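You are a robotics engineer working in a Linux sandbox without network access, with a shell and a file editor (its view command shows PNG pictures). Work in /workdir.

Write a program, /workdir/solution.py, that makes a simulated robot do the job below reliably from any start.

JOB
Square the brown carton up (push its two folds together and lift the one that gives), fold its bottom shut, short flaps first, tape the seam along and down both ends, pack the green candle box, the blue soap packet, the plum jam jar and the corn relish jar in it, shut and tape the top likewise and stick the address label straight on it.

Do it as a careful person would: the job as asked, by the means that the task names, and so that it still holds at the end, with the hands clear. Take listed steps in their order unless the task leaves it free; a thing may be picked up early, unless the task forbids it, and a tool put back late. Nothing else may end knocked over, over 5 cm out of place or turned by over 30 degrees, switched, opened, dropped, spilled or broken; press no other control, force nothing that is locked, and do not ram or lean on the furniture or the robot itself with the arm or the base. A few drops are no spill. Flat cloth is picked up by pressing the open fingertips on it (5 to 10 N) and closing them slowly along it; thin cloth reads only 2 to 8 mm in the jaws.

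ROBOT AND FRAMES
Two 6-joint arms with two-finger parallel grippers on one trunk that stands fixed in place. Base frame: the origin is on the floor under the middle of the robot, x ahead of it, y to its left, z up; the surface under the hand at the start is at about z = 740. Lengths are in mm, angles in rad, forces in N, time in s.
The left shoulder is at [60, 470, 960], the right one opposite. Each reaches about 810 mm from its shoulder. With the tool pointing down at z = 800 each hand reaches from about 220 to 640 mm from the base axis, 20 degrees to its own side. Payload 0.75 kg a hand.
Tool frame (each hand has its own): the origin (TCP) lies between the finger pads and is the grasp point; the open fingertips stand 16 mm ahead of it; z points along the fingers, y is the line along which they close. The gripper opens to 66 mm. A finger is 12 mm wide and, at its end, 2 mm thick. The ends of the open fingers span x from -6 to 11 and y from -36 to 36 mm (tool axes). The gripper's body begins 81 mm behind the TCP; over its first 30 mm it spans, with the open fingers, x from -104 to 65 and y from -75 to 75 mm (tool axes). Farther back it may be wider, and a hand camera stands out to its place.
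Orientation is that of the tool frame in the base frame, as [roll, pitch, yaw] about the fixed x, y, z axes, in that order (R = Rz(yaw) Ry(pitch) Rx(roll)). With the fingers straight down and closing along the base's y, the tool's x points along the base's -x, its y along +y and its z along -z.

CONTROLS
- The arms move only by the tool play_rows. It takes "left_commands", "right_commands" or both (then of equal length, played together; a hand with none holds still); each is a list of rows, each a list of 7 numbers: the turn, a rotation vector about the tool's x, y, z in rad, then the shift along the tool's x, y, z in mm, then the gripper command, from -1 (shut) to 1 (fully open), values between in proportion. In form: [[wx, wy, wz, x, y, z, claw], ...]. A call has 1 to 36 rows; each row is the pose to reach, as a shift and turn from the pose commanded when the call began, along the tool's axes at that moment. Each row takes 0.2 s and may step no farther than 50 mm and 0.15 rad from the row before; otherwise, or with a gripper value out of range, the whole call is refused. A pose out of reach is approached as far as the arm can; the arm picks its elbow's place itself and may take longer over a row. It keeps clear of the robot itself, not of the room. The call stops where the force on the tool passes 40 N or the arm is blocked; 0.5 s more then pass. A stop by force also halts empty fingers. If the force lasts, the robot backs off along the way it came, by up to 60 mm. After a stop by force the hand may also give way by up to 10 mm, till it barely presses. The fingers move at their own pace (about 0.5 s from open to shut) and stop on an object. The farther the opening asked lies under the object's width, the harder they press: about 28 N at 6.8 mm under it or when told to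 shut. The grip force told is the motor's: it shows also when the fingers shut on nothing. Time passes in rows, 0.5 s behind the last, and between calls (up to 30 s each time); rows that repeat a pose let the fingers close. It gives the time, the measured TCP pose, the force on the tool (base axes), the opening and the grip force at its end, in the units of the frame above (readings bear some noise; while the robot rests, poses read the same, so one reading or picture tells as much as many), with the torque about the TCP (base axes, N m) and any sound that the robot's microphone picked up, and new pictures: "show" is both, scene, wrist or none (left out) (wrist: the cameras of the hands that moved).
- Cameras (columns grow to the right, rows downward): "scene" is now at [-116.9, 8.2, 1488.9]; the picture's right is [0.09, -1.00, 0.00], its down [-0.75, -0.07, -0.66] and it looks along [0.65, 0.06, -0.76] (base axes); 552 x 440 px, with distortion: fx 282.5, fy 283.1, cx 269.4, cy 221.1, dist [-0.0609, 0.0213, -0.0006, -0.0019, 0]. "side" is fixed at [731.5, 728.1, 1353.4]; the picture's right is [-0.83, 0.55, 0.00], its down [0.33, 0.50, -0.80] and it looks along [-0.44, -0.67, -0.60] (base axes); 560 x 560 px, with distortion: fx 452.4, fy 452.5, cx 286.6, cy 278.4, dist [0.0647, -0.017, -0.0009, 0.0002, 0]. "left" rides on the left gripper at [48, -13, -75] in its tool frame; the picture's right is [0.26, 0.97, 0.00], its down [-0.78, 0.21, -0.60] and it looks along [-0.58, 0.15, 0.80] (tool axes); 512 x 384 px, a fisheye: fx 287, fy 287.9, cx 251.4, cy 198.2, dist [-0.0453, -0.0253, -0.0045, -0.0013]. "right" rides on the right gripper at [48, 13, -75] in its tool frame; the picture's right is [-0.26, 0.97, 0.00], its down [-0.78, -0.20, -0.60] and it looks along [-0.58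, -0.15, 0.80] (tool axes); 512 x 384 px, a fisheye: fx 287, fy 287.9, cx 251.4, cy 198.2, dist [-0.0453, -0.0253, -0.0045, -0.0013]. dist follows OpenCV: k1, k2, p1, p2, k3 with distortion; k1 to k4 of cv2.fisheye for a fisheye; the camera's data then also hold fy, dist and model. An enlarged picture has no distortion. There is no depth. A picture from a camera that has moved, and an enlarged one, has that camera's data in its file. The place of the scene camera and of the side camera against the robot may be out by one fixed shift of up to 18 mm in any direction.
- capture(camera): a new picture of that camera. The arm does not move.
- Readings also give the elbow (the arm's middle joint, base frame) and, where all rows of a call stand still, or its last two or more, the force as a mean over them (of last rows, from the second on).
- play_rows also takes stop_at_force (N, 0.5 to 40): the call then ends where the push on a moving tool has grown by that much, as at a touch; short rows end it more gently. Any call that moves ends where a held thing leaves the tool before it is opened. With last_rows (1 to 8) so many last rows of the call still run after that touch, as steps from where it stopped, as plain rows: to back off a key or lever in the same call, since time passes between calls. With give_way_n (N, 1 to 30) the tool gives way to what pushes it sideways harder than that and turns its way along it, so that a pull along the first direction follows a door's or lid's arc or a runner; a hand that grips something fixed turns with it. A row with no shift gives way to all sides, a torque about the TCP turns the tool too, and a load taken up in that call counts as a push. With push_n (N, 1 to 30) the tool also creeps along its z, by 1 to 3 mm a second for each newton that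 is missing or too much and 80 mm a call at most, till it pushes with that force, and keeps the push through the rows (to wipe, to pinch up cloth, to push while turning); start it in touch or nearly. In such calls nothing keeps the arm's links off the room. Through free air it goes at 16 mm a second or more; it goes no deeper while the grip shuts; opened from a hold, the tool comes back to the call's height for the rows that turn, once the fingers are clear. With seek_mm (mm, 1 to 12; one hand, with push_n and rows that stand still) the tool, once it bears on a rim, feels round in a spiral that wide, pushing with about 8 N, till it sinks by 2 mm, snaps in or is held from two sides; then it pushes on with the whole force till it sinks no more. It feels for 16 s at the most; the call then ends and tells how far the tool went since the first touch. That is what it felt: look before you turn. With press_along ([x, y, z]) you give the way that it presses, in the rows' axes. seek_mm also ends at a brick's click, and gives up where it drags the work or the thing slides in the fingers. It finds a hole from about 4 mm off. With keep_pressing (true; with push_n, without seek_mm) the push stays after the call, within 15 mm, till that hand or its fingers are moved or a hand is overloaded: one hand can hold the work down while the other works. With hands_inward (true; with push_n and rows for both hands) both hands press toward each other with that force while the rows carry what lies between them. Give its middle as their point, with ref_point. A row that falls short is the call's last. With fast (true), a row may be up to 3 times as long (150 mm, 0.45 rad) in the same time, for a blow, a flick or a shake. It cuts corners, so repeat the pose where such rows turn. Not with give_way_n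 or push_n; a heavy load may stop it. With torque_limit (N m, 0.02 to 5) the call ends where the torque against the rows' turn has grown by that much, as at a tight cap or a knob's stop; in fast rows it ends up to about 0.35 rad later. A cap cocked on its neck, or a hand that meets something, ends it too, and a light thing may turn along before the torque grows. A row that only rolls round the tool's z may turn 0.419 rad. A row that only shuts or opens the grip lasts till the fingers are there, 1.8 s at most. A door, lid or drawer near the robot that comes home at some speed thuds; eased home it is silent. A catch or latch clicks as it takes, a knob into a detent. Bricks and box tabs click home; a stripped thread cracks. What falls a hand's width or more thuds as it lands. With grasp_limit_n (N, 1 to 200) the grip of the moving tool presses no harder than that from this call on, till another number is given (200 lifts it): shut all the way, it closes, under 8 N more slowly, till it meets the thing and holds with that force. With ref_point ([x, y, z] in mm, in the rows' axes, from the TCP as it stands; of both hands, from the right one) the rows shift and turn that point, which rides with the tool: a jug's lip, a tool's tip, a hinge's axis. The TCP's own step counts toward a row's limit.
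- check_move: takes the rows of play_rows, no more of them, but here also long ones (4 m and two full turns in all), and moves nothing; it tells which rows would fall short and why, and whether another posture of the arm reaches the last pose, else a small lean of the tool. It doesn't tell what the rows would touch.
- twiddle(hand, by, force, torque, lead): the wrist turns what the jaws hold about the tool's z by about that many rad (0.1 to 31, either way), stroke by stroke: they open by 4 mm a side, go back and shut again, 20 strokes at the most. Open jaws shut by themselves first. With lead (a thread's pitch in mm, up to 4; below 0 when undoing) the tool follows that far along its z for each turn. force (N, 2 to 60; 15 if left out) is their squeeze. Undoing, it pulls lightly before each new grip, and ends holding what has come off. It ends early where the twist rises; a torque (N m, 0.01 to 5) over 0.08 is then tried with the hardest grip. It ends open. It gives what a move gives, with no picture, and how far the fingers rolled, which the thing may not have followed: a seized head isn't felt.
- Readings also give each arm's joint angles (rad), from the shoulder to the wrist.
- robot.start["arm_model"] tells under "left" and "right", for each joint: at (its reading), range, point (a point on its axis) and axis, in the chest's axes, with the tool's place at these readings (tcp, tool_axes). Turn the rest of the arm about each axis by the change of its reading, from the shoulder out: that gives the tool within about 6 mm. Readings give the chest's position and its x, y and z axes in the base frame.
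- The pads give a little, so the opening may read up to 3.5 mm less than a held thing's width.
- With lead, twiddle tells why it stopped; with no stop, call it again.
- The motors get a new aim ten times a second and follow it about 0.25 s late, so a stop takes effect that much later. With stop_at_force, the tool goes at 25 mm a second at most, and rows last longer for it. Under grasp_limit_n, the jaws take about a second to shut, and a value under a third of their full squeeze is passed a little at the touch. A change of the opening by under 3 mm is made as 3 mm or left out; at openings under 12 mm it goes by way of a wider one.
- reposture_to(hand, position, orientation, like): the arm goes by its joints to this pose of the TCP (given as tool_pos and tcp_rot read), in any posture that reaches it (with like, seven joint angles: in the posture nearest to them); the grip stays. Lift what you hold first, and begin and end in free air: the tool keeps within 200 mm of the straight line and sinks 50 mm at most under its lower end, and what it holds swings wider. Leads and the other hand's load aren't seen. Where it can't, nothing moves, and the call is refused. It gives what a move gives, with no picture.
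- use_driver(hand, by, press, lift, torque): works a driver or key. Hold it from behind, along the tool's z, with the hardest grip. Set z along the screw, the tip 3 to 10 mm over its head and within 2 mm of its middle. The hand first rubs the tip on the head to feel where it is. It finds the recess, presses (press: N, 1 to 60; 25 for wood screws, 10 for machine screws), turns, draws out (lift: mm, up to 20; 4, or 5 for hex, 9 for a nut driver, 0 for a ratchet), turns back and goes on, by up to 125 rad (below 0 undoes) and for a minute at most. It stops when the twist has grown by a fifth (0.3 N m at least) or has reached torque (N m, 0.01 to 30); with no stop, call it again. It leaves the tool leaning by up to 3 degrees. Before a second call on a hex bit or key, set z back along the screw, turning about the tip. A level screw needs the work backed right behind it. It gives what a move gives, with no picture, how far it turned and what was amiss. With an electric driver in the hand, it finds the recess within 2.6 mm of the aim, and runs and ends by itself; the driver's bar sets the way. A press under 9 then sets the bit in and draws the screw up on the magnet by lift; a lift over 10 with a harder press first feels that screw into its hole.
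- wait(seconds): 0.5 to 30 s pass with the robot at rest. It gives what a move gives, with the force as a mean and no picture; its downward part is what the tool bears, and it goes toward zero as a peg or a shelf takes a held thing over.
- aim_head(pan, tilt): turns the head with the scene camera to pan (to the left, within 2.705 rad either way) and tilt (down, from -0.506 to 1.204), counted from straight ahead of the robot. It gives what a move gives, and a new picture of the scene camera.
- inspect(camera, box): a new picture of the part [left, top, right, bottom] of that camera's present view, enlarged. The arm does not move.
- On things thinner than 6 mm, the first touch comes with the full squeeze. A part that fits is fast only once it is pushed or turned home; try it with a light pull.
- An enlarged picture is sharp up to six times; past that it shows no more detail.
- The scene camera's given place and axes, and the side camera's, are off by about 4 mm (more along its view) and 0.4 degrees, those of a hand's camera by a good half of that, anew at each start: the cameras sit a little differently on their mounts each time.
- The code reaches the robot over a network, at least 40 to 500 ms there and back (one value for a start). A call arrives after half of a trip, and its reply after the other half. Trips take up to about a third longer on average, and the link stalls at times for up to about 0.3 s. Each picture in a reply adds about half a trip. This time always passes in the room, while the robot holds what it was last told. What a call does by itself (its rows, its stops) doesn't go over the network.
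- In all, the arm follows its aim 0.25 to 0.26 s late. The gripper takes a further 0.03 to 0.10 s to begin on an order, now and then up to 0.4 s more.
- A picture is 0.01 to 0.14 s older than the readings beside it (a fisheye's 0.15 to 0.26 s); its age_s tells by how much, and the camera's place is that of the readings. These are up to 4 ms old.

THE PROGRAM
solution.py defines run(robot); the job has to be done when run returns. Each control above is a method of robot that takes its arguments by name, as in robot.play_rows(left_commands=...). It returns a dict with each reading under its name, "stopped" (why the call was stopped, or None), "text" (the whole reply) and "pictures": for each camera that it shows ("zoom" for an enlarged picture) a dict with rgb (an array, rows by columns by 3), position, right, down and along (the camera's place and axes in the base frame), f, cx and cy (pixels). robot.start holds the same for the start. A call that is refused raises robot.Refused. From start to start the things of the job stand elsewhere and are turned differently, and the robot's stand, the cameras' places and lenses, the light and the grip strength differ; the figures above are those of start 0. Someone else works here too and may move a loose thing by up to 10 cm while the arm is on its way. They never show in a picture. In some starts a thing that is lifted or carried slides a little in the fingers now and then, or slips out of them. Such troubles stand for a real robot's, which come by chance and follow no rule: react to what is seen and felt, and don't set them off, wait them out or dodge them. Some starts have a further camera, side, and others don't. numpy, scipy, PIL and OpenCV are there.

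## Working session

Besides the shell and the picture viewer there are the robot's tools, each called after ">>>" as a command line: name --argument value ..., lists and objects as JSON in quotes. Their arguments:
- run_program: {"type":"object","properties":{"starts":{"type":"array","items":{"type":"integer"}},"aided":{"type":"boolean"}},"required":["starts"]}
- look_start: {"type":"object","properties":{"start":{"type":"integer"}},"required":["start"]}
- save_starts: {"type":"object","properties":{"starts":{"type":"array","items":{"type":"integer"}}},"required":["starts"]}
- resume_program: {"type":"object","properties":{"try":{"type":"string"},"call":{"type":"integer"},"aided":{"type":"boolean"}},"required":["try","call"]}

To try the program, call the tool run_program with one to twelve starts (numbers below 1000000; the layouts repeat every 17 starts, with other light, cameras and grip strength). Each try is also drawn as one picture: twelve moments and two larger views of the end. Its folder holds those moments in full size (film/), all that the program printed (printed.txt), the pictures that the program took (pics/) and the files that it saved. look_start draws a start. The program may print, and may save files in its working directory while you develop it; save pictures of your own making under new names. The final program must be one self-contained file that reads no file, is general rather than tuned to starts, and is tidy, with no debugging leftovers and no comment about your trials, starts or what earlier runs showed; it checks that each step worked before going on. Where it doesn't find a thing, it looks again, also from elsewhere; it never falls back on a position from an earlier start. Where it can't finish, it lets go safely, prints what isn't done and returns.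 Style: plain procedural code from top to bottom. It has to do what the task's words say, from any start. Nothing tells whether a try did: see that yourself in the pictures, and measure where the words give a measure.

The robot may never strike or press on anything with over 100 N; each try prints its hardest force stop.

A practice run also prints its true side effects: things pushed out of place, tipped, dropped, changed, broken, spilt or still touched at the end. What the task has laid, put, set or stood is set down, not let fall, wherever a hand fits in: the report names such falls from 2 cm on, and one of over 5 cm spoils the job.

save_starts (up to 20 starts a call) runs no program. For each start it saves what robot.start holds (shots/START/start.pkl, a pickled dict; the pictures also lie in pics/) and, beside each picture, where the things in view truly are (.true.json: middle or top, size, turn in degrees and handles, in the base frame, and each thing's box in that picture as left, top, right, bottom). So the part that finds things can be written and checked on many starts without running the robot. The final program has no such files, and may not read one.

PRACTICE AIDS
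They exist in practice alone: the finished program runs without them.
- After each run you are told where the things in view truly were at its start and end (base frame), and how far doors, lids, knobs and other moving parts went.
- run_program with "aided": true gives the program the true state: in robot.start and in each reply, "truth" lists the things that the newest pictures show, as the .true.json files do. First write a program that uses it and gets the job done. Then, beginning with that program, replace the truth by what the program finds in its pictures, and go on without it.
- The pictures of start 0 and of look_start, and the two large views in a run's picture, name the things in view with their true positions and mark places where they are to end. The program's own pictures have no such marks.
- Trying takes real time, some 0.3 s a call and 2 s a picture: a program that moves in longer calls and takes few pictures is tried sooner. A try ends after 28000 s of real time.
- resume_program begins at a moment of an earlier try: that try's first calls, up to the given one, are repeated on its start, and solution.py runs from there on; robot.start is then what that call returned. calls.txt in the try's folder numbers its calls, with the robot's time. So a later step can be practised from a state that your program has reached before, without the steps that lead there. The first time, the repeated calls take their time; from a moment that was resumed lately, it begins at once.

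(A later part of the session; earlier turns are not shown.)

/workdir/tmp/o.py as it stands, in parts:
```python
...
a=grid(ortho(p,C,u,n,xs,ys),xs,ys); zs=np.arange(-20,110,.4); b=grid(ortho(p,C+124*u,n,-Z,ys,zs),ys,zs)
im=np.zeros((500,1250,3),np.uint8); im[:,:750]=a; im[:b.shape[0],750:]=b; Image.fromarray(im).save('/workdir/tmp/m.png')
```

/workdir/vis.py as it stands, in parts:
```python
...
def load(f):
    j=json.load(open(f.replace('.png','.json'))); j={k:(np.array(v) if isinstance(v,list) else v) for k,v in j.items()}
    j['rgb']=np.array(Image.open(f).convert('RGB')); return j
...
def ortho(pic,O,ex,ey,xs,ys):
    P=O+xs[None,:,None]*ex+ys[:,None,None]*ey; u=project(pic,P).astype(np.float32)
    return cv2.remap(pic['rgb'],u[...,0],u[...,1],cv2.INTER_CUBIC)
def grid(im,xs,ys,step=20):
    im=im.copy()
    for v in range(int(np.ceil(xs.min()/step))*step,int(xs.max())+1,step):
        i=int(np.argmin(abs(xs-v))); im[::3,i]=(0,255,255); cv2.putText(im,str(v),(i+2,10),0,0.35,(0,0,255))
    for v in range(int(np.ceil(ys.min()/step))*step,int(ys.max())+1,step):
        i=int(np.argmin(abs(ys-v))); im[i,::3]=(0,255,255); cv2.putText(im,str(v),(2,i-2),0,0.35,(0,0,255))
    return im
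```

```bash
cd /workdir && cat job.py; echo ------; cat e8.py; echo -----; cat e11.py; echo -----; cat e12.py; echo ----; cat e13.py
```

```text
def square():
    c,u=W['c'],W['u']; a=np.cross(u,Z)
    L=c+121*u-15*a; Rr=c-291*u-15*a; L[2]=Rr[2]=740
    RL=leaning(-u,22); RR=leaning(u,22)
    play({'left':[(edge(L+10*u+Z*150,RL),RL,-1),(edge(L+10*u+Z*10,RL),)],'right':[(edge(Rr-10*u+Z*150,RR),RR,-1),(edge(Rr-10*u+Z*10,RR),)]},step=35)
    settle(HANDS)
    f=feel(HANDS,-Z,30)
    for h,P in (('left',L),('right',Rr)):
        p,R=f[h]; P[2]=(p+R@[11,0,16])[2]
    play({'left':[(edge(L+10*u-Z*.5,RL),RL)],'right':[(edge(Rr-10*u+Z*5.5,RR),RR)]})
    d=14
    play({'left':[(edge(L-d*u-Z*.5,RL),RL)],'right':[(edge(Rr+d*u+Z*5.5,RR),RR)]},step=5); show(f'd={d}')
    def keys(t):
        s=170*(1-cosd(t)); k=np.clip((t-55)/45,0,1)
        RL=leaning(-u,22+17*k); dd=d-4*min(1,t/45)
        return (edge(L-(dd+0.5*s)*u+Z*(-0.5+2.7*k+1.5*min(1,t/30)),RL),RL),(edge(Rr+(dd+0.5*s)*u+Z*(170*sind(t)-0.4),RR),RR)
    K=[keys(t) for t in np.linspace(2,96,25)[1:]]
    play({'left':[k[0] for k in K],'right':[k[1] for k in K]},step=14); show('arc')
    W['c']=c-95*u; look(W['c']+Z*50)
    play({'left':[(aim('left')[0]+u*20+Z*10,),(aim('left')[0]+u*25+Z*100,)],'right':[(aim('right')[0]-u*50+Z*10,),(aim('right')[0]-u*130+Z*20,)]},step=14)
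    T=truth(look(W['c']+Z*50)); W['c']=np.array(T['brown carton']['centre'])
    yaw=np.radians(T['brown carton']['yaw']); W['u']=-np.array([np.cos(yaw),np.sin(yaw),0]); W['angle']=T['brown carton left wall']['now']
def clamp_keys(C,u,half,tilt,roll,flip=1):
    out={}
    for h in HANDS:
        s=SIDE[h]; R=turn(u,roll)@leaning(-s*u,90-tilt,-flip); out[h]=at(C+s*half*u,R,1)
    return out
def both(seq,**kw): return play({h:[k[h] for k in seq] for h in HANDS},**kw)
def stand_up():
    u=W['u']; C=W['c']-85*cosd(W['angle'])*u; C[2]=825
    swing2(clamp_keys(C+Z*60,u,160,30,0)); both([clamp_keys(C,u,135,30,0)]); settle(HANDS); show('beside')
    both([clamp_keys(C,u,108,30,0)],step=6); show('clamp'); look(C)
    both([clamp_keys(C+Z*60,u,108,20,0),clamp_keys(C+Z*110,u,108,0,0)],step=12); show('lifted'); look(C+Z*100)
    both([clamp_keys(C+Z*110,u,108,0,r) for r in (30,60,90)],step=12); show('rolled'); look(C+Z*100)
    C[2]=875; both([clamp_keys(C,u,108,0,90)],step=8); show('down'); look(C)
    both([clamp_keys(C,u,135,0,90),clamp_keys(C+Z*80,u,160,0,90)],step=15); look(C)
    W['C']=C
------
def pinch(F,u,up,w,lean,sg):
    n=np.cross(Z,u); return put(F+Z*(112+up),axes(-Z*cosd(lean)-u*sind(lean),sg*n),w)
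def push(F,u,lw,inward,high,lean,sg,w=52,l=50):
    d=-u*cosd(lw)+np.cross(u,Z)*sind(lw); o=np.cross(d,Z); P=F-122*u+l*d+o*(2-inward)+Z*(49+high)
    return put(P,leaning(-o,lean,sg),w)
def frame():
    C,u,d,lw=tube(); box_block(C,u); W['O']=C+Z*51; W['O'][2]=927; W['B']=np.column_stack([u,np.cross(Z,u),Z])
def pt(a,b,c): return W['O']+W['B']@[a,b,c]
def slant(end,lean,roll,sg):
    u,n,_=W['B'].T
    return axes(-(Z*cosd(roll)+n*sind(roll))*cosd(lean)-end*u*sind(lean),sg*(n*cosd(roll)-Z*sind(roll)))
def longf(side,a,r,f): return pt(a,side*(86-r*sind(f)+2*cosd(f)),r*cosd(f)+2*sind(f))
def stage_a():
    play({h:[(aim(h)[0]-aim(h)[1][:,2]*50,)] for h in HANDS},step=10)
    U=heading(37); D=np.array([362,-12,876.]); G=D+87*np.cross(Z,U)
    def make(h,C,u,lw):
        F=C-87*(-u*cosd(lw)+np.cross(u,Z)*sind(lw))
        if h=='left': return [[pinch(F+40*u,u,60,66,l,sg),pinch(F+40*u,u,0,66,l,sg),pinch(F+40*u,u,0,0,l,sg),pinch(F+40*u,u,0,0,l,sg),pinch(G+40*U,U,-2,0,l,sg)] for l in (10,0,20) for sg in (1,-1)]
        return [[push(F,u,lw-8,-25,36,l,sg),push(F,u,lw,0,36,l,sg)]+[push(F,u,90,r*sind(f)+e,r*cosd(f),l,sg,w,ll) for f,r,w,e,ll in ((0,36,52,3,50),(15,42,52,6,50),(30,50,52,8,54),(45,55,46,8,68),(60,55,40,4,84))] for l in (50,55) for sg in (-1,)]
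    K=approach(make,['left'])
    play({'left':K['left'][1:]},step=12); show('pinched',['left'])
    K=approach(make,['right'])
    play({'right':K['right'][1:]},step=6); show('near'); tube()
    play({'left':[(aim('left')[0],None,1),(aim('left')[0]+Z*60,None,1)]})
def short(end,r,f,lean,w,b=0,out=0): return put(pt(end*(120+out-r*sind(f)+2*cosd(f)),b,-4+r*cosd(f)+2*sind(f)),slant(end,lean,0,-end),w)
def stage_s():
    frame()
    k=choose('left',[[short(1,64,0,l,40,out=22)]+[short(1,r,f,l,40) for f,r in ((0,64),(20,64),(40,60),(60,55),(115,46))] for l in (40,35,45)]); travel('left',k); settle(['left'])
    play({'left':k[1:5]},step=7); show('far'); tube()
    both([{'left':short(1,r,f,42,w),'right':short(-1,r,f,50,w)} for f,r,w in ((75,52,30),(90,50,15),(105,48,0),(122,48,0))],step=7); show('both'); tube()
    both([{'left':short(1,48,80,42,0),'right':short(-1,46,104,50,0)},{'left':short(1,60,30,42,0,out=10),'right':short(-1,46,104,50,0)}],step=12)
def stage_b():
    frame()
    def keys(lean,sg):
        K=[put(pt(90,-45,66),slant(1,lean,32,sg),66,sg)]
        K+=[put(pt(a,b,c),slant(1,lean,30,sg),66,sg) for a,b,c in ((86,-62,60),(82,-64,25),(80,-70,-10))]
        K+=[put(pt(80,-76,-10),slant(1,lean,ro,sg),w,sg) for w,ro in ((58,31),(50,33),(42,35),(34,39),(26,43))]
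        K+=[put(pt(82,b,c),slant(1,lean,ro,sg),w,sg) for b,c,w,ro in ((-75,-3,19,48),(-71,5,12,53),(-66,13,5,57),(-65,14,0,58),(-65,14,0,58))]
        return K
    k=keys(45,-1); play({'left':k[:2]},step=14); settle(['left'])
    for a,b in ((2,4),(4,9),(9,14)):
        play({'left':k[a:b]},step=6); settle(['left'],n=1); show(f'{b}'); tube()
def stage_c():
    go('right',aim('right')[0]-aim('right')[1][:,2]*70,step=12); frame()
    def keys(lean,roll,sg):
        R=slant(-1,lean,roll,sg)
        return [put(longf(-1,-30,62,50)+Z*35,R,0)]+[put(longf(-1,-30,62,f),R,0) for f in (50,56,75,90)]+[put(longf(-1,-30,62,90)-Z*14,R,0)]
    k=choose('right',[keys(l,ro,sg) for l in (45,50) for ro in (-15,0) for sg in (-1,1)]); travel('right',k); settle(['right'])
    play({'right':k[1:3]},step=7); show('took'); tube()
    go('left',aim('left')[0],None,-0.7); go('left',aim('left')[0]+W['B'][:,0]*60+Z*10,step=10); tube()
    play({'right':k[3:]},step=7); show('down'); tube()
def run(robot):
    init(robot); stage_a(); stage_s(); stage_b(); stage_c()
-----
def frame():
    C,u,d,lw=tube(); box_block(C,u); W['O']=C+Z*51; W['O'][2]=927; W['B']=np.column_stack([u,np.cross(Z,u),Z])
def pt(a,b,c): return W['O']+W['B']@[a,b,c]
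def where(P): return W['B'].T@(P-W['O'])
def slant(end,lean,roll,sg):
    u,n,_=W['B'].T
    return axes(-(Z*cosd(roll)+n*sind(roll))*cosd(lean)-end*u*sind(lean),sg*(n*cosd(roll)-Z*sind(roll)))
def diag(gamma,lean,sg):
    u,n,_=W['B'].T; o=-u*cosd(gamma)-n*sind(gamma); return leaning(-o,lean,sg)
def longf(side,a,r,f): return pt(a,side*(86-r*sind(f)+2*cosd(f)),r*cosd(f)+2*sind(f))
def short(end,r,f,lean,w,b=0,out=0): return put(pt(end*(120+out-r*sind(f)+2*cosd(f)),b,-4+r*cosd(f)+2*sind(f)),slant(end,lean,0,-end),w)
def stage_far():
    frame()
    R=slant(-1,55,0,1)
    play({'right':[short(-1,48,80,55,0),short(-1,52,50,55,10),put(pt(-128,0,48),R,40),put(pt(-140,0,10),R,56),put(pt(-136,0,-22),R,56)]},step=14)
    frame(); go('right',*put(pt(-129,0,-22),R,56),step=5); settle(['right']); show('stop',['right'])
    play({'left':[(aim('left')[0],None,1),(aim('left')[0]+Z*60,None,1)]})
    frame()
    k=choose('left',[[short(1,64,0,l,40,out=22)]+[short(1,r,f,l,w) for f,r,w in ((0,64,40),(20,64,40),(40,60,40),(60,58,40),(75,56,40),(90,56,40))] for l in (40,35,45)]); travel('left',k); settle(['left'])
    play({'left':k[1:]},step=7); show('far'); tube()
    play({'left':[k[4],k[3],(k[3][0]+Z*30,)]},step=14)
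def stage_b():
    frame()
    def keys(lean,sg):
        K=[put(pt(a,b,c),slant(1,lean,ro,sg),66,sg) for a,b,c,ro in ((94,-45,66,32),(90,-62,60,30),(86,-66,30,30),(84,-72,-4,30))]
        K+=[put(pt(84,b,c),slant(1,lean,ro,sg),w,sg) for b,c,w,ro in ((-78,-4,58,31),(-80,-4,50,33),(-80,-4,42,35),(-80,-3,34,39),(-80,-2,26,43),(-79,0,19,48),(-78,2,12,53),(-77,4,5,57),(-76,5,0,60),(-76,5,0,60))]
        return K
    k=choose('left',[keys(l,1) for l in (38,42,34)]); travel('left',k); play({'left':k[1:2]},step=14); settle(['left'])
    R=slant(-1,55,0,1)
    play({'right':[put(pt(-140,0,10),R,30),put(pt(-128,0,52),R,0),short(-1,54,40,55,0,15)]},step=14)
    both([{'left':k[2],'right':short(-1,52,70,55,0,15)},{'left':k[3],'right':short(-1,52,94,55,0,15)}],step=6); show('pressed'); tube()
    play({'left':k[4:]},step=6); show('scissors'); tube()
def stage_c():
    go('right',aim('right')[0]-aim('right')[1][:,2]*90,step=12); frame()
    def keys(gamma,lean,sg):
        R=diag(gamma,lean,sg)
        return [put(longf(-1,-15,66,35)+Z*25,R,0)]+[put(longf(-1,-15,66,f),R,0) for f in (35,46,70,90)]
    kr=choose('right',[keys(g,l,sg) for l in (35,30,45) for g in (45,30,60) for sg in (1,-1)]); travel('right',kr); settle(['right'])
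    play({'right':kr[1:3]},step=7); show('took'); tube()
    u,n,_=W['B'].T
    p,R=pose('left'); y=R[:,1]*np.sign(R[2,1])
    play({'left':[(p+y*3,R,-0.7),(p+y*14-R[:,2]*4,R,-0.1)]},step=4); show('opened'); tube()
    go('left',p+y*14-R[:,2]*85,step=8); frame(); u,n,_=W['B'].T
    a=where(pose('right')[0]+16*pose('right')[1][:,2])[0]; print('a',a)
    def keys(lean,sg):
        R=leaning(-n,lean,sg)
        return [put(longf(1,a,64,0)+n*25,R,44)]+[put(longf(1,a,64,f),R,44) for f in (0,20,40,55,70,90)]
    kl=choose('left',[keys(l,sg) for l in (40,45) for sg in (1,-1)]); travel('left',kl); settle(['left'])
    kr=[put(longf(-1,a,64,f),aim('right')[1],0) for f in (42,48,52,56,70,90)]
    play({'left':kl[1:],'right':kr},step=7); show('down'); tube()
    play({'left':kl[5:2:-1],'right':kr[4::-2]},step=12)
    play({'left':[(aim('left')[0]+n*80+Z*80,)],'right':[(aim('right')[0]+Z*40,)]}); frame()
def stage_d():
    def keys(gamma,lean,sg):
        R=diag(gamma,lean,sg); return [put(pt(40,0,c),R,w) for c,w in ((85,66),(50,66),(20,66),(0,66),(-8,66))]
    k=choose('right',[keys(g,l,sg) for l in (50,55) for g in (40,) for sg in (1,-1)]); travel('right',k); settle(['right'])
    play({'right':k[1:]},step=7); show('held'); tube()
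def run(robot):
    init(robot); stage_far(); stage_b(); stage_c(); stage_d()
-----
def frame():
    C,u,d,lw=tube(); box_block(C,u); W['O']=C+Z*51; W['O'][2]=927; W['B']=np.column_stack([u,np.cross(Z,u),Z])
def pt(a,b,c): return W['O']+W['B']@[a,b,c]
def where(P): return W['B'].T@(P-W['O'])
def slant(end,lean,roll,sg):
    u,n,_=W['B'].T
    return axes(-(Z*cosd(roll)+n*sind(roll))*cosd(lean)-end*u*sind(lean),sg*(n*cosd(roll)-Z*sind(roll)))
def diag(gamma,lean,sg):
    u,n,_=W['B'].T; o=-u*cosd(gamma)-n*sind(gamma); return leaning(-o,lean,sg)
def longf(side,a,r,f): return pt(a,side*(86-r*sind(f)+2*cosd(f)),r*cosd(f)+2*sind(f))
def short(end,r,f,lean,w,b=0,out=0): return put(pt(end*(120+out-r*sind(f)+2*cosd(f)),b,-4+r*cosd(f)+2*sind(f)),slant(end,lean,0,-end),w)

def straddle(end,lean,sg,roll=0):
    u,n,_=W['B'].T; z=-(Z*cosd(roll)+n*sind(roll))*cosd(lean)-end*u*sind(lean)
    R=axes(z,sg*end*u); K=[]
    for r,f,w in ((62,25,66),(56,45,66),(50,70,66),(48,90,66),(48,110,66),(47,125,58),(44,140,44),(40,155,26),(38,168,10),(38,172,0),(38,172,0)):
        K.append(put(pt(end*(120-r*sind(f)+2*cosd(f)),0,-4+r*cosd(f)+2*sind(f)),R,w,-sg))
    return K
def crimp(h,end):
    frame()
    k=choose(h,[straddle(end,l,sg,ro) for l in (24,) for ro in (0,10,20,-10) for sg in (1,-1)]); travel(h,k); settle([h])
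    play({h:k[1:6]},step=7); show('down',[h]); tube()
    play({h:k[6:]},step=5); show('crimped',[h]); tube()
    return k
def run(robot):
    init(robot); k=crimp('left',1)
    play({'left':k[8:1:-1]},step=8); tube()
----
def frame():
    C,u,d,lw=tube(); box_block(C,u); W['O']=C+Z*51; W['O'][2]=927; W['B']=np.column_stack([u,np.cross(Z,u),Z])
def pt(a,b,c): return W['O']+W['B']@[a,b,c]
def where(P): return W['B'].T@(P-W['O'])
def slant(end,lean,roll,sg):
    u,n,_=W['B'].T
    return axes(-(Z*cosd(roll)+n*sind(roll))*cosd(lean)-end*u*sind(lean),sg*(n*cosd(roll)-Z*sind(roll)))
def diag(gamma,lean,sg):
    u,n,_=W['B'].T; o=-u*cosd(gamma)-n*sind(gamma); return leaning(-o,lean,sg)
def longf(side,a,r,f): return pt(a,side*(86-r*sind(f)+2*cosd(f)),r*cosd(f)+2*sind(f))
def short(end,r,f,lean,w,b=0,out=0): return put(pt(end*(120+out-r*sind(f)+2*cosd(f)),b,-4+r*cosd(f)+2*sind(f)),slant(end,lean,0,-end),w)

def straddle(end,lean,sg,roll=0):
    u,n,_=W['B'].T; z=-(Z*cosd(roll)+n*sind(roll))*cosd(lean)-end*u*sind(lean)
    R=axes(z,sg*end*u); K=[]
    for r,f,w in ((62,25,66),(56,45,66),(50,70,66),(48,90,66),(48,110,66),(47,125,58),(44,140,44),(40,155,26),(38,165,15),(38,170,8),(38,170,8)):
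        K.append(put(pt(end*(120-r*sind(f)+2*cosd(f)),0,-4+r*cosd(f)+2*sind(f)),R,w,-sg))
    return K
def crimp(h,end):
    frame()
    k=choose(h,[straddle(end,l,sg,ro) for l in (24,) for ro in (0,10,20,-10) for sg in (1,-1)]); travel(h,k); settle([h])
    play({h:k[1:6]},step=7); show('down',[h]); tube()
    play({h:k[6:]},step=5); show('crimped',[h]); tube()
    return k

def stage_c():
    frame(); u,n,_=W['B'].T
    def rk(gamma,lean,sg):
        R=diag(gamma,lean,sg); return [put(longf(-1,-15,64,0)-n*25,R,0)]+[put(longf(-1,-15,64,f),R,0) for f in (0,20,40,55,70,90)]
    def lk(lean,sg):
        R=leaning(-n,lean,sg); return [put(longf(1,-15,64,0)+n*25,R,44)]+[put(longf(1,-15,64,f),R,44) for f in (0,20,40,55,70,90)]
    kr=choose('right',[rk(g,l,sg) for l in (45,40,50) for g in (60,50,40) for sg in (1,-1)]); travel('right',kr)
    kl=choose('left',[lk(l,sg) for l in (40,45) for sg in (1,-1)]); travel('left',kl); settle(HANDS)
    play({'left':kl[1:],'right':kr[1:]},step=7); show('down'); tube()
    play({'left':kl[5:2:-1],'right':kr[5:2:-1]},step=12)
    play({'left':[(aim('left')[0]+n*80+Z*80,)],'right':[(aim('right')[0]+Z*40,)]}); frame()
def stage_d():
    def keys(gamma,lean,sg):
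        R=diag(gamma,lean,sg); return [put(pt(40,0,c),R,w) for c,w in ((85,66),(50,66),(20,66),(0,66),(-8,66))]
    k=choose('right',[keys(g,l,sg) for l in (50,55) for g in (40,) for sg in (1,-1)]); travel('right',k); settle(['right'])
    play({'right':k[1:]},step=7); show('held'); tube()
def run(robot):
    init(robot)
    go('right',aim('right')[0]-aim('right')[1][:,2]*30)
    k=crimp('right',-1)
    play({'right':k[8:0:-1]},step=8); tube()
    play({h:[(aim(h)[0]-aim(h)[1][:,2]*70,)] for h in HANDS})
    stage_c(); stage_d()
```

```bash
cd /workdir && cat g0.py; echo ------; cat g2.py; echo -----; cat g5.py; echo -----; cat mk.py; echo ----; cat dry.py; echo ----; cat vis.py; echo; cat tmp/lay.py
```

```text
def frame():
    C,u,d,lw=tube(); box_block(C,u); W['O']=C+Z*51; W['O'][2]=927; W['B']=np.column_stack([u,np.cross(Z,u),Z])
def pt(a,b,c): return W['O']+W['B']@[a,b,c]
def where(P): return W['B'].T@(P-W['O'])
def slant(end,lean,roll,sg):
    u,n,_=W['B'].T
    return axes(-(Z*cosd(roll)+n*sind(roll))*cosd(lean)-end*u*sind(lean),sg*(n*cosd(roll)-Z*sind(roll)))
def diag(gamma,lean,sg):
    u,n,_=W['B'].T; o=-u*cosd(gamma)-n*sind(gamma); return leaning(-o,lean,sg)
def longf(side,a,r,f): return pt(a,side*(86-r*sind(f)+2*cosd(f)),r*cosd(f)+2*sind(f))
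def short(end,r,f,lean,w,b=0,out=0): return put(pt(end*(120+out-r*sind(f)+2*cosd(f)),b,-4+r*cosd(f)+2*sind(f)),slant(end,lean,0,-end),w)


def gun(a,c,beta,b=0):
    u=W['B'][:,0]; A,d=W.get('hold',(np.eye(3),np.zeros(3))); G=gunR(np.degrees(np.arctan2(-u[1],-u[0])),beta,90)@A.T
    return (pt(a,b,c)+G@(GRIP-A@ROLLER-d),G@RT,-1)
def roller(): 
    p,R=pose('left'); A,d=W.get('hold',(np.eye(3),np.zeros(3))); return where(p+R@RT.T@(A@ROLLER+d-GRIP))
def measure(r,fix=True):
    t=truth(r).get('red tape gun')
    if t is None: print('no gun'); return
    p,R=pose('left'); G=R@RT.T; d=G.T@(np.array(t['centre'])-p)+GRIP; v=unit(G.T@(np.array(t['handles'][0])-t['centre'])); v0=unit([-93.3,-17.2,0])
    w=np.cross(v0,v); A=Rot.from_rotvec(w).as_matrix(); print('   hold',np.degrees(w),d,'tilt',t['tilt'],'true roller',where(p+G@(A@ROLLER+d-GRIP)))
    if fix: W['hold']=(A,d); keep()
def see(tag,P=None,w=110,cams=('side',),fix=False):
    for cam in cams:
        r=zoom(cam,pt(*roller()) if P is None else P,w if cam=='side' else w*0.5,W.get(cam))
        if cam==cams[0]: W['seen']=r['text']; measure(r,fix)
    brief(tag)
def brief(tag):
    p,R=pose('left'); print(tag,'roller',roller(),'lag',W['B'].T@(p-aim('left')[0]),'gap',gap('left'),[l for l in extra(S['r']) if 'heard' in l])
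------
def frame():
    C,u,d,lw=tube(); box_block(C,u); W['O']=C+Z*51; W['O'][2]=927; W['B']=np.column_stack([u,np.cross(Z,u),Z])
def pt(a,b,c): return W['O']+W['B']@[a,b,c]
def where(P): return W['B'].T@(P-W['O'])
def slant(end,lean,roll,sg):
    u,n,_=W['B'].T
    return axes(-(Z*cosd(roll)+n*sind(roll))*cosd(lean)-end*u*sind(lean),sg*(n*cosd(roll)-Z*sind(roll)))
def diag(gamma,lean,sg):
    u,n,_=W['B'].T; o=-u*cosd(gamma)-n*sind(gamma); return leaning(-o,lean,sg)
def longf(side,a,r,f): return pt(a,side*(86-r*sind(f)+2*cosd(f)),r*cosd(f)+2*sind(f))
def short(end,r,f,lean,w,b=0,out=0): return put(pt(end*(120+out-r*sind(f)+2*cosd(f)),b,-4+r*cosd(f)+2*sind(f)),slant(end,lean,0,-end),w)


def gun(a,c,beta,b=0):
    u=W['B'][:,0]; return gun_key(pt(a,b,c),gunR(np.degrees(np.arctan2(-u[1],-u[0])),beta,90),-1)
def roller(): 
    p,R=pose('left'); return where(p+R@RT.T@(ROLLER-GRIP))
def see(tag,P=None,w=110,cams=('scene',)):
    for cam in cams: r=zoom(cam,pt(*roller()) if P is None else P,w if cam=='side' else w*0.5,W.get(cam))
    carton_truth(r,tag); show(tag); print('   roller',roller(),[ (n,t) for n,t in truth(r).items() if 'tape' in n and 'gun' not in n])

def run(robot):
    init(robot); frame(); O=W['O'].copy(); u=W['B'][:,0]; yaw=np.degrees(np.arctan2(u[0],u[1])); print('yaw',yaw,O)
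    p,R,_=aim('right'); D=np.array([375,5,927.]); p=p-Z*3
    go('right',p,step=5)
    play({'right':[(O+(D-O)*t+turn(Z,-(56-yaw)*t)@(p-O),turn(Z,-(56-yaw)*t)@R) for t in np.linspace(0,1,6)[1:]]},step=8,ang=0.05)
    frame(); u=W['B'][:,0]; print('yaw',np.degrees(np.arctan2(u[0],u[1])),W['O']); show('turned')
    c=np.array([550,306,769.]); psi=-82
    G=gunR(psi,0,0); N=c+G@ROLLER; H,R,_=gun_key(N,G); h='left'
    keys=[(H+Z*80,R,0.6),(H+Z*40,R,0.6),(H,R,0.6)]+[on_nose(N+(H-N)*0.7*(1-cosd(th)),gunR(psi+dp,th,rho),-1)[:2]+(-1,) for th,rho,dp in [(10,0,0),(25,10,0),(40,30,-5),(55,50,-14),(70,70,-25),(80,90,-35)]]; N=N+(H-N)*0.58; N[2]=769
    keys+=[gun_key(N+Z*60,gunR(psi-35,80,90),-1),gun_key(N+Z*190,gunR(psi-45,82,90),-1),gun(40,45,85,170),gun(-120,45,92,120),gun(-165,20,92,30),gun(-165,-50,92)]
    rest=[gun(-136,-50,92),gun(-136,14,92),gun(0,14,60),gun(136,14,45),gun(136,-60,35),gun(140,-60,70)]
    choose(h,[keys+rest],skip=('red','table')); print(ARM[h]['next'][::8].round(2).tolist())
    Q=ARM[h]['next']; print([clearance(h,[q],22,('red','table'),True) for q in Q[::4]])
    travel(h,keys); play({h:keys[1:2]}); settle([h])
    go(h,H,step=15); play({h:[(None,None,-1),(None,),(None,)]})
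    play({h:keys[3:9]},step=15,ang=0.08); play({h:keys[9:]},step=25,ang=0.08); settle([h])
    gun_truth(zoom('side',pt(-165,0,0),110)); see('start')
-----
def frame():
    C,u,d,lw=tube(); box_block(C,u); W['O']=C+Z*51; W['O'][2]=927; W['B']=np.column_stack([u,np.cross(Z,u),Z])
def pt(a,b,c): return W['O']+W['B']@[a,b,c]
def where(P): return W['B'].T@(P-W['O'])
def slant(end,lean,roll,sg):
    u,n,_=W['B'].T
    return axes(-(Z*cosd(roll)+n*sind(roll))*cosd(lean)-end*u*sind(lean),sg*(n*cosd(roll)-Z*sind(roll)))
def diag(gamma,lean,sg):
    u,n,_=W['B'].T; o=-u*cosd(gamma)-n*sind(gamma); return leaning(-o,lean,sg)
def longf(side,a,r,f): return pt(a,side*(86-r*sind(f)+2*cosd(f)),r*cosd(f)+2*sind(f))
def short(end,r,f,lean,w,b=0,out=0): return put(pt(end*(120+out-r*sind(f)+2*cosd(f)),b,-4+r*cosd(f)+2*sind(f)),slant(end,lean,0,-end),w)


def gun(a,c,beta,b=0):
    u=W['B'][:,0]; A,d=W.get('hold',(np.eye(3),np.zeros(3))); G=gunR(np.degrees(np.arctan2(-u[1],-u[0])),beta,90)@A.T
    return (pt(a,b,c)+G@(GRIP-A@ROLLER-d),G@RT,-1)
def roller(): 
    p,R=pose('left'); A,d=W.get('hold',(np.eye(3),np.zeros(3))); return where(p+R@RT.T@(A@ROLLER+d-GRIP))
def measure(r,fix=True):
    t=truth(r).get('red tape gun')
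    if t is None: print('no gun'); return
    p,R=pose('left'); G=R@RT.T; d=G.T@(np.array(t['centre'])-p)+GRIP; v=unit(G.T@(np.array(t['handles'][0])-t['centre'])); v0=unit([-93.3,-17.2,0])
    w=np.cross(v0,v); A=Rot.from_rotvec(w).as_matrix(); print('   hold',np.degrees(w),d,'tilt',t['tilt'],'true roller',where(p+G@(A@ROLLER+d-GRIP)))
    if fix: W['hold']=(A,d); keep()
def see(tag,P=None,w=110,cams=('side',),fix=False):
    for cam in cams:
        r=zoom(cam,pt(*roller()) if P is None else P,w if cam=='side' else w*0.5,W.get(cam))
        if cam==cams[0]: W['seen']=r['text']; measure(r,fix)
    brief(tag)
def brief(tag):
    p,R=pose('left'); print(tag,'roller',roller(),'lag',W['B'].T@(p-aim('left')[0]),'gap',gap('left'),[l for l in extra(S['r']) if 'heard' in l])

def run(robot):
    init(robot); h='left'; W['side']=robot.capture(camera='side')['pictures']['side']; W['scene']=robot.capture(camera='scene')['pictures']['scene']
    def view():
        go(h,*gun(190,-20,70,90),step=15); zoom('side',pt(100,0,0),70,W['side'])
    go(h,*gun(140,40,50),step=15); go(h,*gun(105,25,50),step=15); settle([h]); see('over',fix=True)
    for k in ((105,12,50),(105,8,50),(105,4,50),(105,0,50),(105,-4,50),(118,-2,50),(135,4,45),(155,0,35),(155,-10,10)):
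        go(h,*gun(*k),step=5); brief(str(k))
    see('wall',fix=True)
    for k in [(a,-12,10) for a in (140,135,130,125,120,115)]+[(115,c,10) for c in (-22,-32,-42,-52,-62,-72,-82)]:
        go(h,*gun(*k),step=5); brief(str(k))
    see('down')
    for k in ((125,-70,25),(128,-70,35),(128,-70,45),(128,-70,55),(160,-70,55)):
        go(h,*gun(*k),step=5); brief(str(k))
    view()
-----
import sys,pickle,base64,glob
src=open('lib2.py').read()+open(sys.argv[1]).read()
if len(sys.argv)>2:
    d=glob.glob(f'runs/{int(sys.argv[2]):03d}_*')[0]; t=[float(l.split()[1]) for l in open(d+'/calls.txt') if l.split()[0]==sys.argv[3]][0]
    f=open(d+'/state.pkl','rb'); best=None
    while True:
        try: s=pickle.load(f)
        except EOFError: break
        if s[0]<=t+0.06: best=s
    print(d,'state of',best[0],'for',t); src+=f"\nSAVED={base64.b64encode(best[1])!r}\n"
open('solution.py','w').write(src)
----
"""Kinematics-only stand-in for the robot: python3 dry.py START [file]"""
import sys,pickle,json,glob,runpy,copy,numpy as np
from scipy.spatial.transform import Rotation as Rot
import lib2 as K
class Fake:
    class Refused(Exception): pass
    def __init__(s,n):
        s.start=pickle.load(open(f'shots/{n}/start.pkl','rb')); T={}
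        for f in glob.glob(f'shots/{n}/pics/*.true.json'):
            for t in json.load(open(f))['things']: T[t['name']]=t
        s.start['truth']=list(T.values()); s.r=dict(s.start); s.calls=0; s.log=[]
        s.cmd={h:(np.array(s.r[h+'_tool_pos']),K.rpy(s.r[h+'_tcp_rot'])) for h in K.HANDS}
        s.q={h:np.delete(np.array(s.r[h+'_joint angles']),2) for h in K.HANDS}
        s.slack={h:np.zeros(6) for h in K.HANDS}; s.qc={h:s.q[h].copy() for h in K.HANDS}
    def out(s,dt=0.1):
        s.calls+=1; s.r=dict(s.r); s.r['time']=round(s.r['time']+dt,1); s.r['stopped']=None; s.r['text']=''; return s.r
    def play_rows(s,**kw):
        r=s.out(0)
        for h in K.HANDS:
            rows=kw.get(h+'_commands')
            if not rows: continue
            assert len(rows)<=36
            p0,R0=s.cmd[h]
            for row in rows:
                p=p0+R0@row[3:6]; R=R0@Rot.from_rotvec(row[:3]).as_matrix()
                q=K.ik(h,p,R,s.qc[h])
                if q is None: print('DRY: out of reach',h,p); continue
                if np.abs(q-s.qc[h]).max()>0.5: print('DRY: jump',h,p,(q-s.qc[h]).round(2).tolist())
                s.qc[h]=q; w,sag=K.play_of(q); s.q[h]=np.clip(s.q[h],q+sag-w,q+sag+w); s.log.append((h,s.q[h].copy()))
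            s.cmd[h]=(p,R); pm,Rm=K.fk(h,s.q[h])
            if pm[2]<757: pm[2]=757
            r[h+'_tool_pos']=pm.tolist(); r[h+'_tcp_rot']=Rot.from_matrix(Rm).as_euler('xyz').tolist()
            r[h+'_joint angles']=np.insert(s.q[h],2,0).tolist(); r[h+'_finger_gap']=max(33*(1+rows[-1][6]),0); n=len(rows)
        r['time']=round(r['time']+0.2*n+0.6,1)
        return r
    def wait(s,seconds): return s.out(seconds)
    def capture(s,camera): return s.out()
    def inspect(s,camera,box):
        r=s.out(); r['pictures']=dict(r['pictures'],zoom=r['pictures'][camera]); return r
    def aim_head(s,pan,tilt): return s.out()
if __name__=='__main__':
    import base64,os
    R=Fake(int(sys.argv[1])); M=runpy.run_path(sys.argv[2] if len(sys.argv)>2 else 'solution.py')
    if 'SAVED' in M:
        a,w=pickle.loads(base64.b64decode(M['SAVED']))
        if 'truth' in w: R.start['truth']=R.r['truth']=w['truth']
        for h in K.HANDS:
            R.cmd[h]=a[h]['cmd']; R.q[h]=a[h]['q'].copy(); R.qc[h]=a[h]['q'].copy(); p,Rm=K.fk(h,R.q[h])
            for r in (R.start,R.r): r[h+'_tool_pos']=p.tolist(); r[h+'_tcp_rot']=Rot.from_matrix(Rm).as_euler('xyz').tolist(); r[h+'_joint angles']=np.insert(R.q[h],2,0).tolist()
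    try: M['run'](R)
    finally:
        if os.path.exists('state.pkl'): os.remove('state.pkl')
    print('DRY done',R.calls,'calls',R.r['time'],'s')
----
import numpy as np, cv2, json
from PIL import Image
def load(f):
    j=json.load(open(f.replace('.png','.json'))); j={k:(np.array(v) if isinstance(v,list) else v) for k,v in j.items()}
    j['rgb']=np.array(Image.open(f).convert('RGB')); return j
def project(pic,P):
    d=np.asarray(P,float)-pic['position']; x,y,z=d@pic['right'],d@pic['down'],d@pic['along']
    k=pic.get('dist'); fy=pic.get('fy',pic['f'])
    if pic.get('model')=='fisheye':
        r=np.hypot(x,y)+1e-9; t=np.arctan2(r,z); s=t*(1+k[0]*t**2+k[1]*t**4+k[2]*t**6+k[3]*t**8)/r; a,b=x*s,y*s
    else:
        z=np.maximum(z,1e-3); a,b=x/z,y/z
        if k is not None:
            r=a*a+b*b; s=1+k[0]*r+k[1]*r*r+k[4]*r**3
            a,b=a*s+2*k[2]*a*b+k[3]*(r+2*a*a),b*s+k[2]*(r+2*b*b)+2*k[3]*a*b
    return np.stack([pic['cx']+pic['f']*a,pic['cy']+fy*b],-1)
def ortho(pic,O,ex,ey,xs,ys):
    P=O+xs[None,:,None]*ex+ys[:,None,None]*ey; u=project(pic,P).astype(np.float32)
    return cv2.remap(pic['rgb'],u[...,0],u[...,1],cv2.INTER_CUBIC)
def grid(im,xs,ys,step=20):
    im=im.copy()
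    for v in range(int(np.ceil(xs.min()/step))*step,int(xs.max())+1,step):
        i=int(np.argmin(abs(xs-v))); im[::3,i]=(0,255,255); cv2.putText(im,str(v),(i+2,10),0,0.35,(0,0,255))
    for v in range(int(np.ceil(ys.min()/step))*step,int(ys.max())+1,step):
        i=int(np.argmin(abs(ys-v))); im[i,::3]=(0,255,255); cv2.putText(im,str(v),(2,i-2),0,0.35,(0,0,255))
    return im

import json,glob,numpy as np
def things(n):
    T={}
    for f in glob.glob(f'/workdir/shots/{n}/pics/*.true.json'):
        for t in json.load(open(f))['things']: T[t['name']]=t
    return T
if __name__=='__main__':
  for n in range(17):
    T=things(n); c=np.array(T['brown carton']['centre']); y=np.radians(T['brown carton']['yaw']); u=-np.array([np.cos(y),np.sin(y),0]); a=np.cross(u,[0,0,1])
    s=f"{n:2d} c=({c[0]:.0f},{c[1]:.0f}) {np.degrees(y)+90:+.0f} L=({(c+120*u)[0]:.0f},{(c+120*u)[1]:.0f}) R=({(c-290*u)[0]:.0f},{(c-290*u)[1]:.0f})"
    for k,m in (('green candle box','cb'),('blue soap packet','so'),('plum jam jar','pl'),('corn relish jar','co'),('red tape gun','gun'),('address label','lab')):
        if k in T:
            p=np.array(T[k]['centre']); s+=f" {m}({p[0]:.0f},{p[1]:.0f}"+(f",{T[k]['yaw']:.0f})" if m in('cb','so','gun','lab') else ')')
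    print(s, 'side' if glob.glob(f'/workdir/shots/{n}/pics/*side.png') else '')
```

View /workdir/start0/pics/000_side.png

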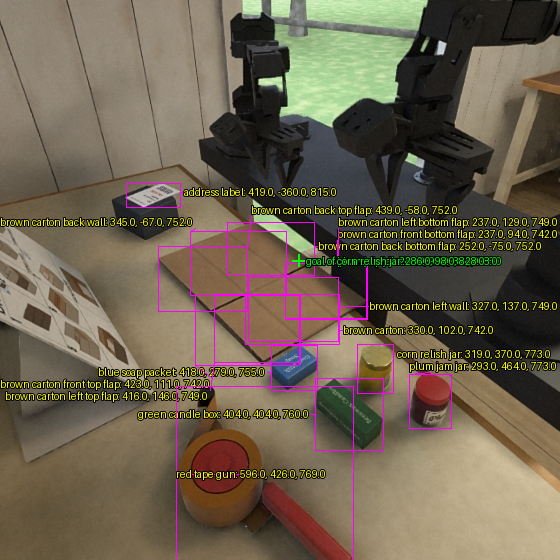

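View /workdir/start0/pics/000_scene.png

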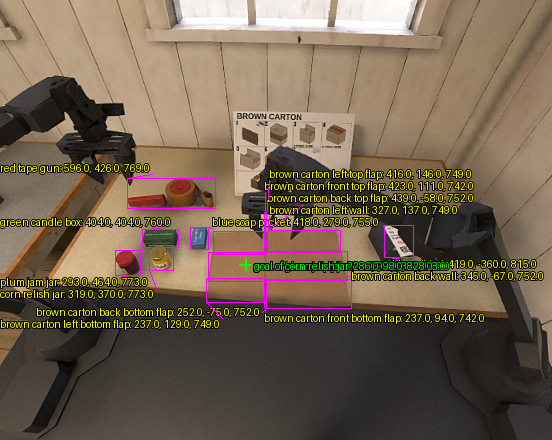

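```bash
cd /workdir && python3 tmp/lay.py && cat > tmp/room.py <<'E'
import sys; sys.path.insert(0,'/workdir'); sys.path.insert(0,'/workdir/tmp')
from vis import *; from lay import things
ims=[]
for n in map(int,sys.argv[1:]):
    p=load(f'/workdir/shots/{n}/pics/000_scene.png'); xs=np.arange(-700,700,2.); ys=np.arange(-1000,-100,2.)
    im=ortho(p,np.array([0,0,740.]),np.array([0,-1.,0]),np.array([-1.,0,0]),xs,ys); im=grid(im,xs,ys,100); cv2.putText(im,str(n),(300,440),0,1,(255,0,0),2); ims.append(im)
Image.fromarray(np.vstack([np.hstack(ims[i:i+2]) for i in range(0,len(ims),2)])).save('/workdir/tmp/m.png')
E
ls shots/3/pics; python3 tmp/room.py 0 3 9 10
```

```text
 0 c=(330,102) +5 L=(320,222) R=(355,-187) cb(404,404,-83) so(418,279,7) pl(293,464) co(319,370) gun(596,426,-77) lab(419,-360,-74) side
 1 c=(415,105) +0 L=(415,225) R=(415,-185) cb(333,484,-99) so(410,298,-4) pl(335,375) co(324,295) gun(550,406,-82) lab(495,-300,-90) side
 2 c=(426,11) +4 L=(418,131) R=(446,-278) cb(463,357,-48) so(468,209,14) pl(332,316) co(377,233) gun(609,350,-82) lab(472,-403,-129) side
 3 c=(415,5) +0 L=(415,125) R=(415,-285) cb(415,325,98) so(410,198,-4) pl(311,368) co(305,205) gun(550,306,-82) lab(495,-400,-90) side
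 4 c=(339,39) +13 L=(312,156) R=(404,-244) cb(309,364,-99) so(314,245,4) pl(228,348) co(223,235) lab(408,-361,-88) side
 5 c=(315,105) +0 L=(315,225) R=(315,-185) cb(301,426,119) so(302,311,-111) pl(205,405) co(205,305) gun(450,406,-82) lab(395,-300,-90) side
 6 c=(306,-20) -3 L=(312,100) R=(291,-310) cb(287,407,162) so(327,176,84) pl(253,296) co(242,206) gun(498,318,-81) lab(434,-411,-126) side
 7 c=(403,64) +0 L=(403,184) R=(403,-226) cb(413,453,-109) so(441,319,-40) pl(288,420) co(305,323) gun(586,428,-95) lab(471,-297,-98) side
 8 c=(447,-31) +22 L=(402,80) R=(556,-300) cb(499,329,-92) so(513,203,61) pl(382,314) co(398,206) gun(654,310,-82) lab(656,-368,-80) side
 9 c=(466,-82) -19 L=(505,31) R=(372,-356) cb(473,333,-102) so(472,110,-12) pl(369,322) co(360,135) lab(574,-412,-79) side
10 c=(458,-57) -3 L=(464,63) R=(443,-347) cb(422,253,-20) so(459,398,127) pl(347,357) co(340,148) gun(620,272,-94) lab(463,-422,-121) side
11 c=(322,52) +10 L=(301,170) R=(372,-234) cb(359,437,-92) so(363,340,-1) pl(282,440) co(273,312) gun(517,445,-100) lab(407,-308,-123) side
12 c=(393,115) +1 L=(391,235) R=(398,-175) cb(403,466,85) so(370,341,16) pl(307,489) co(279,276) gun(551,402,-88) lab(428,-322,-59) side
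13 c=(468,83) -19 L=(507,196) R=(374,-191) cb(461,463,-77) so(373,302,78) pl(478,327) co(337,486) lab(430,-314,-68) side
14 c=(348,-29) +12 L=(323,88) R=(408,-313) cb(390,375,84) so(288,239,179) pl(315,392) co(335,171) lab(536,-420,-112) side
15 c=(345,48) +15 L=(314,164) R=(420,-232) cb(300,455,-8) so(450,298,-113) pl(313,335) co(274,252) gun(586,379,-81) lab(401,-343,-126) side
16 c=(359,124) +2 L=(355,244) R=(369,-166) cb(450,439,-88) so(396,326,16) pl(299,486) co(288,373) lab(448,-246,-77) side
000_left.json
000_left.png
000_left.true.json
000_right.json
000_right.png
000_right.true.json
000_scene.json
000_scene.png
000_scene.true.json
000_side.json
000_side.png
000_side.true.json
```

View /workdir/tmp/m.png

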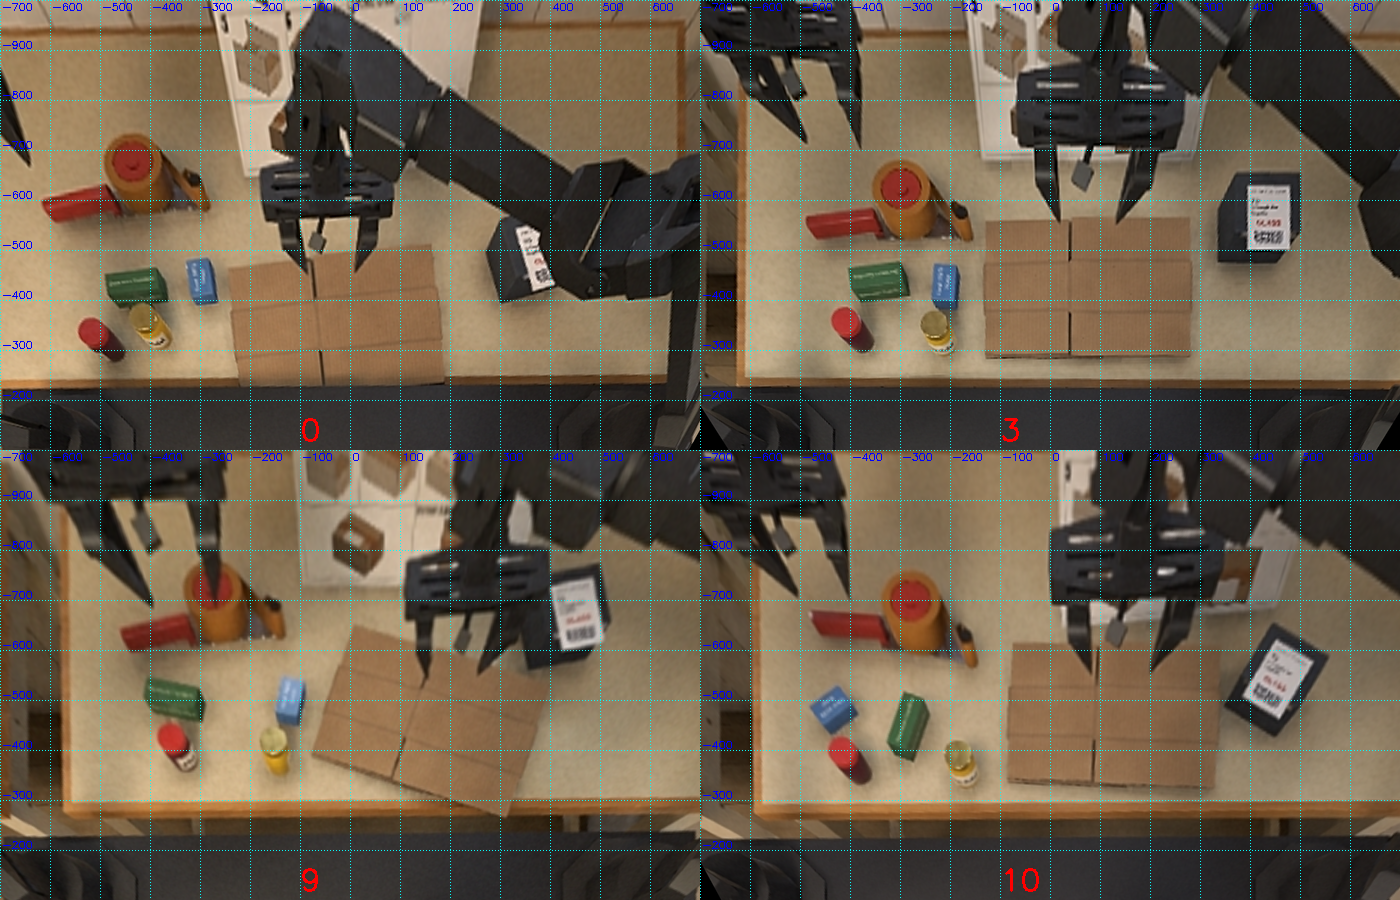

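```bash
cd /workdir && cat > tmp/room.py <<'E'
import sys; sys.path.insert(0,'/workdir'); sys.path.insert(0,'/workdir/tmp')
from vis import *; from lay import things
ims=[]
for n in map(int,sys.argv[1:]):
    p=load(f'/workdir/shots/{n}/pics/000_side.png'); xs=np.arange(-520,500,3.); ys=np.arange(-900,-150,3.)
    p=load(f'/workdir/shots/{n}/pics/000_scene.png')
    im=ortho(p,np.array([0,0,740.]),np.array([0,-1.,0]),np.array([-1.,0,0]),xs,ys); im=grid(im,xs,ys,200); cv2.putText(im,str(n),(300,240),0,0.7,(255,0,0),2); ims.append(im)
Image.fromarray(np.vstack([np.hstack(ims[i:i+4]) for i in range(0,len(ims),4)])).save('/workdir/tmp/m.png')
E
python3 tmp/room.py 1 2 4 5 6 7 8 11 12 13 14 15; cat shots/3/pics/000_scene.json; python3 -c "
import json
for t in json.load(open('/workdir/shots/3/pics/000_scene.true.json'))['things']: print(t)"
```

```text
{"position": [-113.5, 1.9, 1493.1], "right": [0.0205, -0.9998, 0.0], "down": [-0.7239, -0.0148, -0.6897], "along": [0.6896, 0.0141, -0.724], "f": 308.5, "cx": 269.4, "cy": 221.1, "fy": 309.1, "dist": [-0.0609, 0.0213, -0.0006, -0.0019, 0], "model": "radial", "age_s": 0.022}{'name': 'brown carton', 'centre': [415.0, 5.0, 742.0], 'size': [240.0, 101.0, 4.0], 'yaw': -90.0, 'tilt': 0, 'foot_top_z': [740.0, 743.0]}
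{'name': 'green candle box', 'centre': [415.0, 325.0, 760.0], 'size': [100.0, 40.0, 40.0], 'yaw': 98.0, 'tilt': 0, 'foot_top_z': [740.0, 780.0], 'box': [142, 249, 181, 271]}
{'name': 'brown carton inside', 'top': [370.0, 5.0, 828.0], 'size': [228.0, 158.0], 'yaw': -90.0}
{'name': 'blue soap packet', 'centre': [410.0, 198.0, 755.0], 'size': [70.0, 45.0, 30.0], 'yaw': -4.0, 'tilt': 0, 'foot_top_z': [740.0, 770.0], 'box': [193, 251, 215, 277]}
{'name': 'plum jam jar', 'centre': [311.0, 368.0, 773.0], 'size': [52.0, 52.0, 67.0], 'yaw': 159.0, 'tilt': 0, 'foot_top_z': [740.0, 807.0], 'box': [121, 273, 148, 302]}
{'name': 'corn relish jar', 'centre': [305.0, 205.0, 773.0], 'size': [52.0, 52.0, 67.0], 'yaw': -90.0, 'tilt': 0, 'foot_top_z': [740.0, 807.0], 'box': [182, 277, 205, 306]}
{'name': 'address label', 'centre': [495.0, -400.0, 815.0], 'size': [76.0, 114.0, 0.0], 'yaw': -90.0, 'tilt': 0, 'foot_top_z': [814.0, 816.0], 'box': [389, 218, 425, 247]}
{'name': 'red tape gun', 'centre': [550.0, 306.0, 769.0], 'size': [307.0, 125.0, 58.0], 'yaw': -82.0, 'tilt': 0, 'foot_top_z': [740.0, 798.0], 'handles': [[520.0, 396.0, 769.0]], 'box': [127, 205, 227, 240]}
{'name': 'brown carton front bottom flap', 'centre': [321.0, 5.0, 742.0], 'handles': [[286.0, 44.0, 742.0]], 'moves': 'turns', 'axis': [0.0, 1.0, 0.0], 'pivot': [364.0, 5.0, 742.0], 'now': 0.0, 'shut_open': [90.0, 0.0], 'box': [225, 281, 314, 309]}
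{'name': 'brown carton left bottom flap', 'centre': [325.0, 40.0, 749.0], 'handles': [[290.0, 13.0, 750.0]], 'moves': 'turns', 'axis': [0.0, -1.0, 0.03], 'pivot': [368.0, 40.0, 749.0], 'now': 0.0, 'shut_open': [90.0, 0.0], 'box': [225, 278, 287, 306]}
{'name': 'brown carton back bottom flap', 'centre': [321.0, -165.0, 752.0], 'handles': [[286.0, -204.0, 752.0]], 'moves': 'turns', 'axis': [0.0, -1.0, 0.0], 'pivot': [364.0, -165.0, 752.0], 'now': 0.0, 'shut_open': [90.0, 0.0], 'box': [288, 279, 378, 310]}
{'name': 'brown carton left wall', 'centre': [415.0, 40.0, 749.0], 'moves': 'turns', 'axis': [-1.0, 0.0, 0.0], 'pivot': [415.0, -45.0, 750.0], 'now': 2.0, 'shut_open': [90.0, 0.0], 'box': [228, 252, 288, 278]}
{'name': 'brown carton back wall', 'centre': [415.0, -165.0, 752.0], 'moves': 'turns', 'axis': [-1.0, 0.0, 0.0], 'pivot': [415.0, -285.0, 750.0], 'now': 178.0, 'shut_open': [90.0, 0.0], 'box': [287, 250, 373, 281]}
{'name': 'brown carton left top flap', 'centre': [505.0, 40.0, 749.0], 'handles': [[540.0, 40.0, 749.0]], 'moves': 'turns', 'axis': [0.0, 1.0, -0.03], 'pivot': [462.0, 40.0, 749.0], 'now': 0.0, 'shut_open': [90.0, 0.0], 'box': [232, 231, 286, 252]}
{'name': 'brown carton front top flap', 'centre': [509.0, 5.0, 742.0], 'handles': [[544.0, 5.0, 742.0]], 'moves': 'turns', 'axis': [0.0, -1.0, 0.0], 'pivot': [466.0, 5.0, 742.0], 'now': 0.0, 'shut_open': [90.0, 0.0], 'box': [286, 232, 288, 252]}
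{'name': 'brown carton back top flap', 'centre': [509.0, -165.0, 752.0], 'handles': [[544.0, -165.0, 752.0]], 'moves': 'turns', 'axis': [0.0, 1.0, 0.0], 'pivot': [466.0, -165.0, 752.0], 'now': 0.0, 'shut_open': [90.0, 0.0], 'box': [288, 230, 364, 252]}
```

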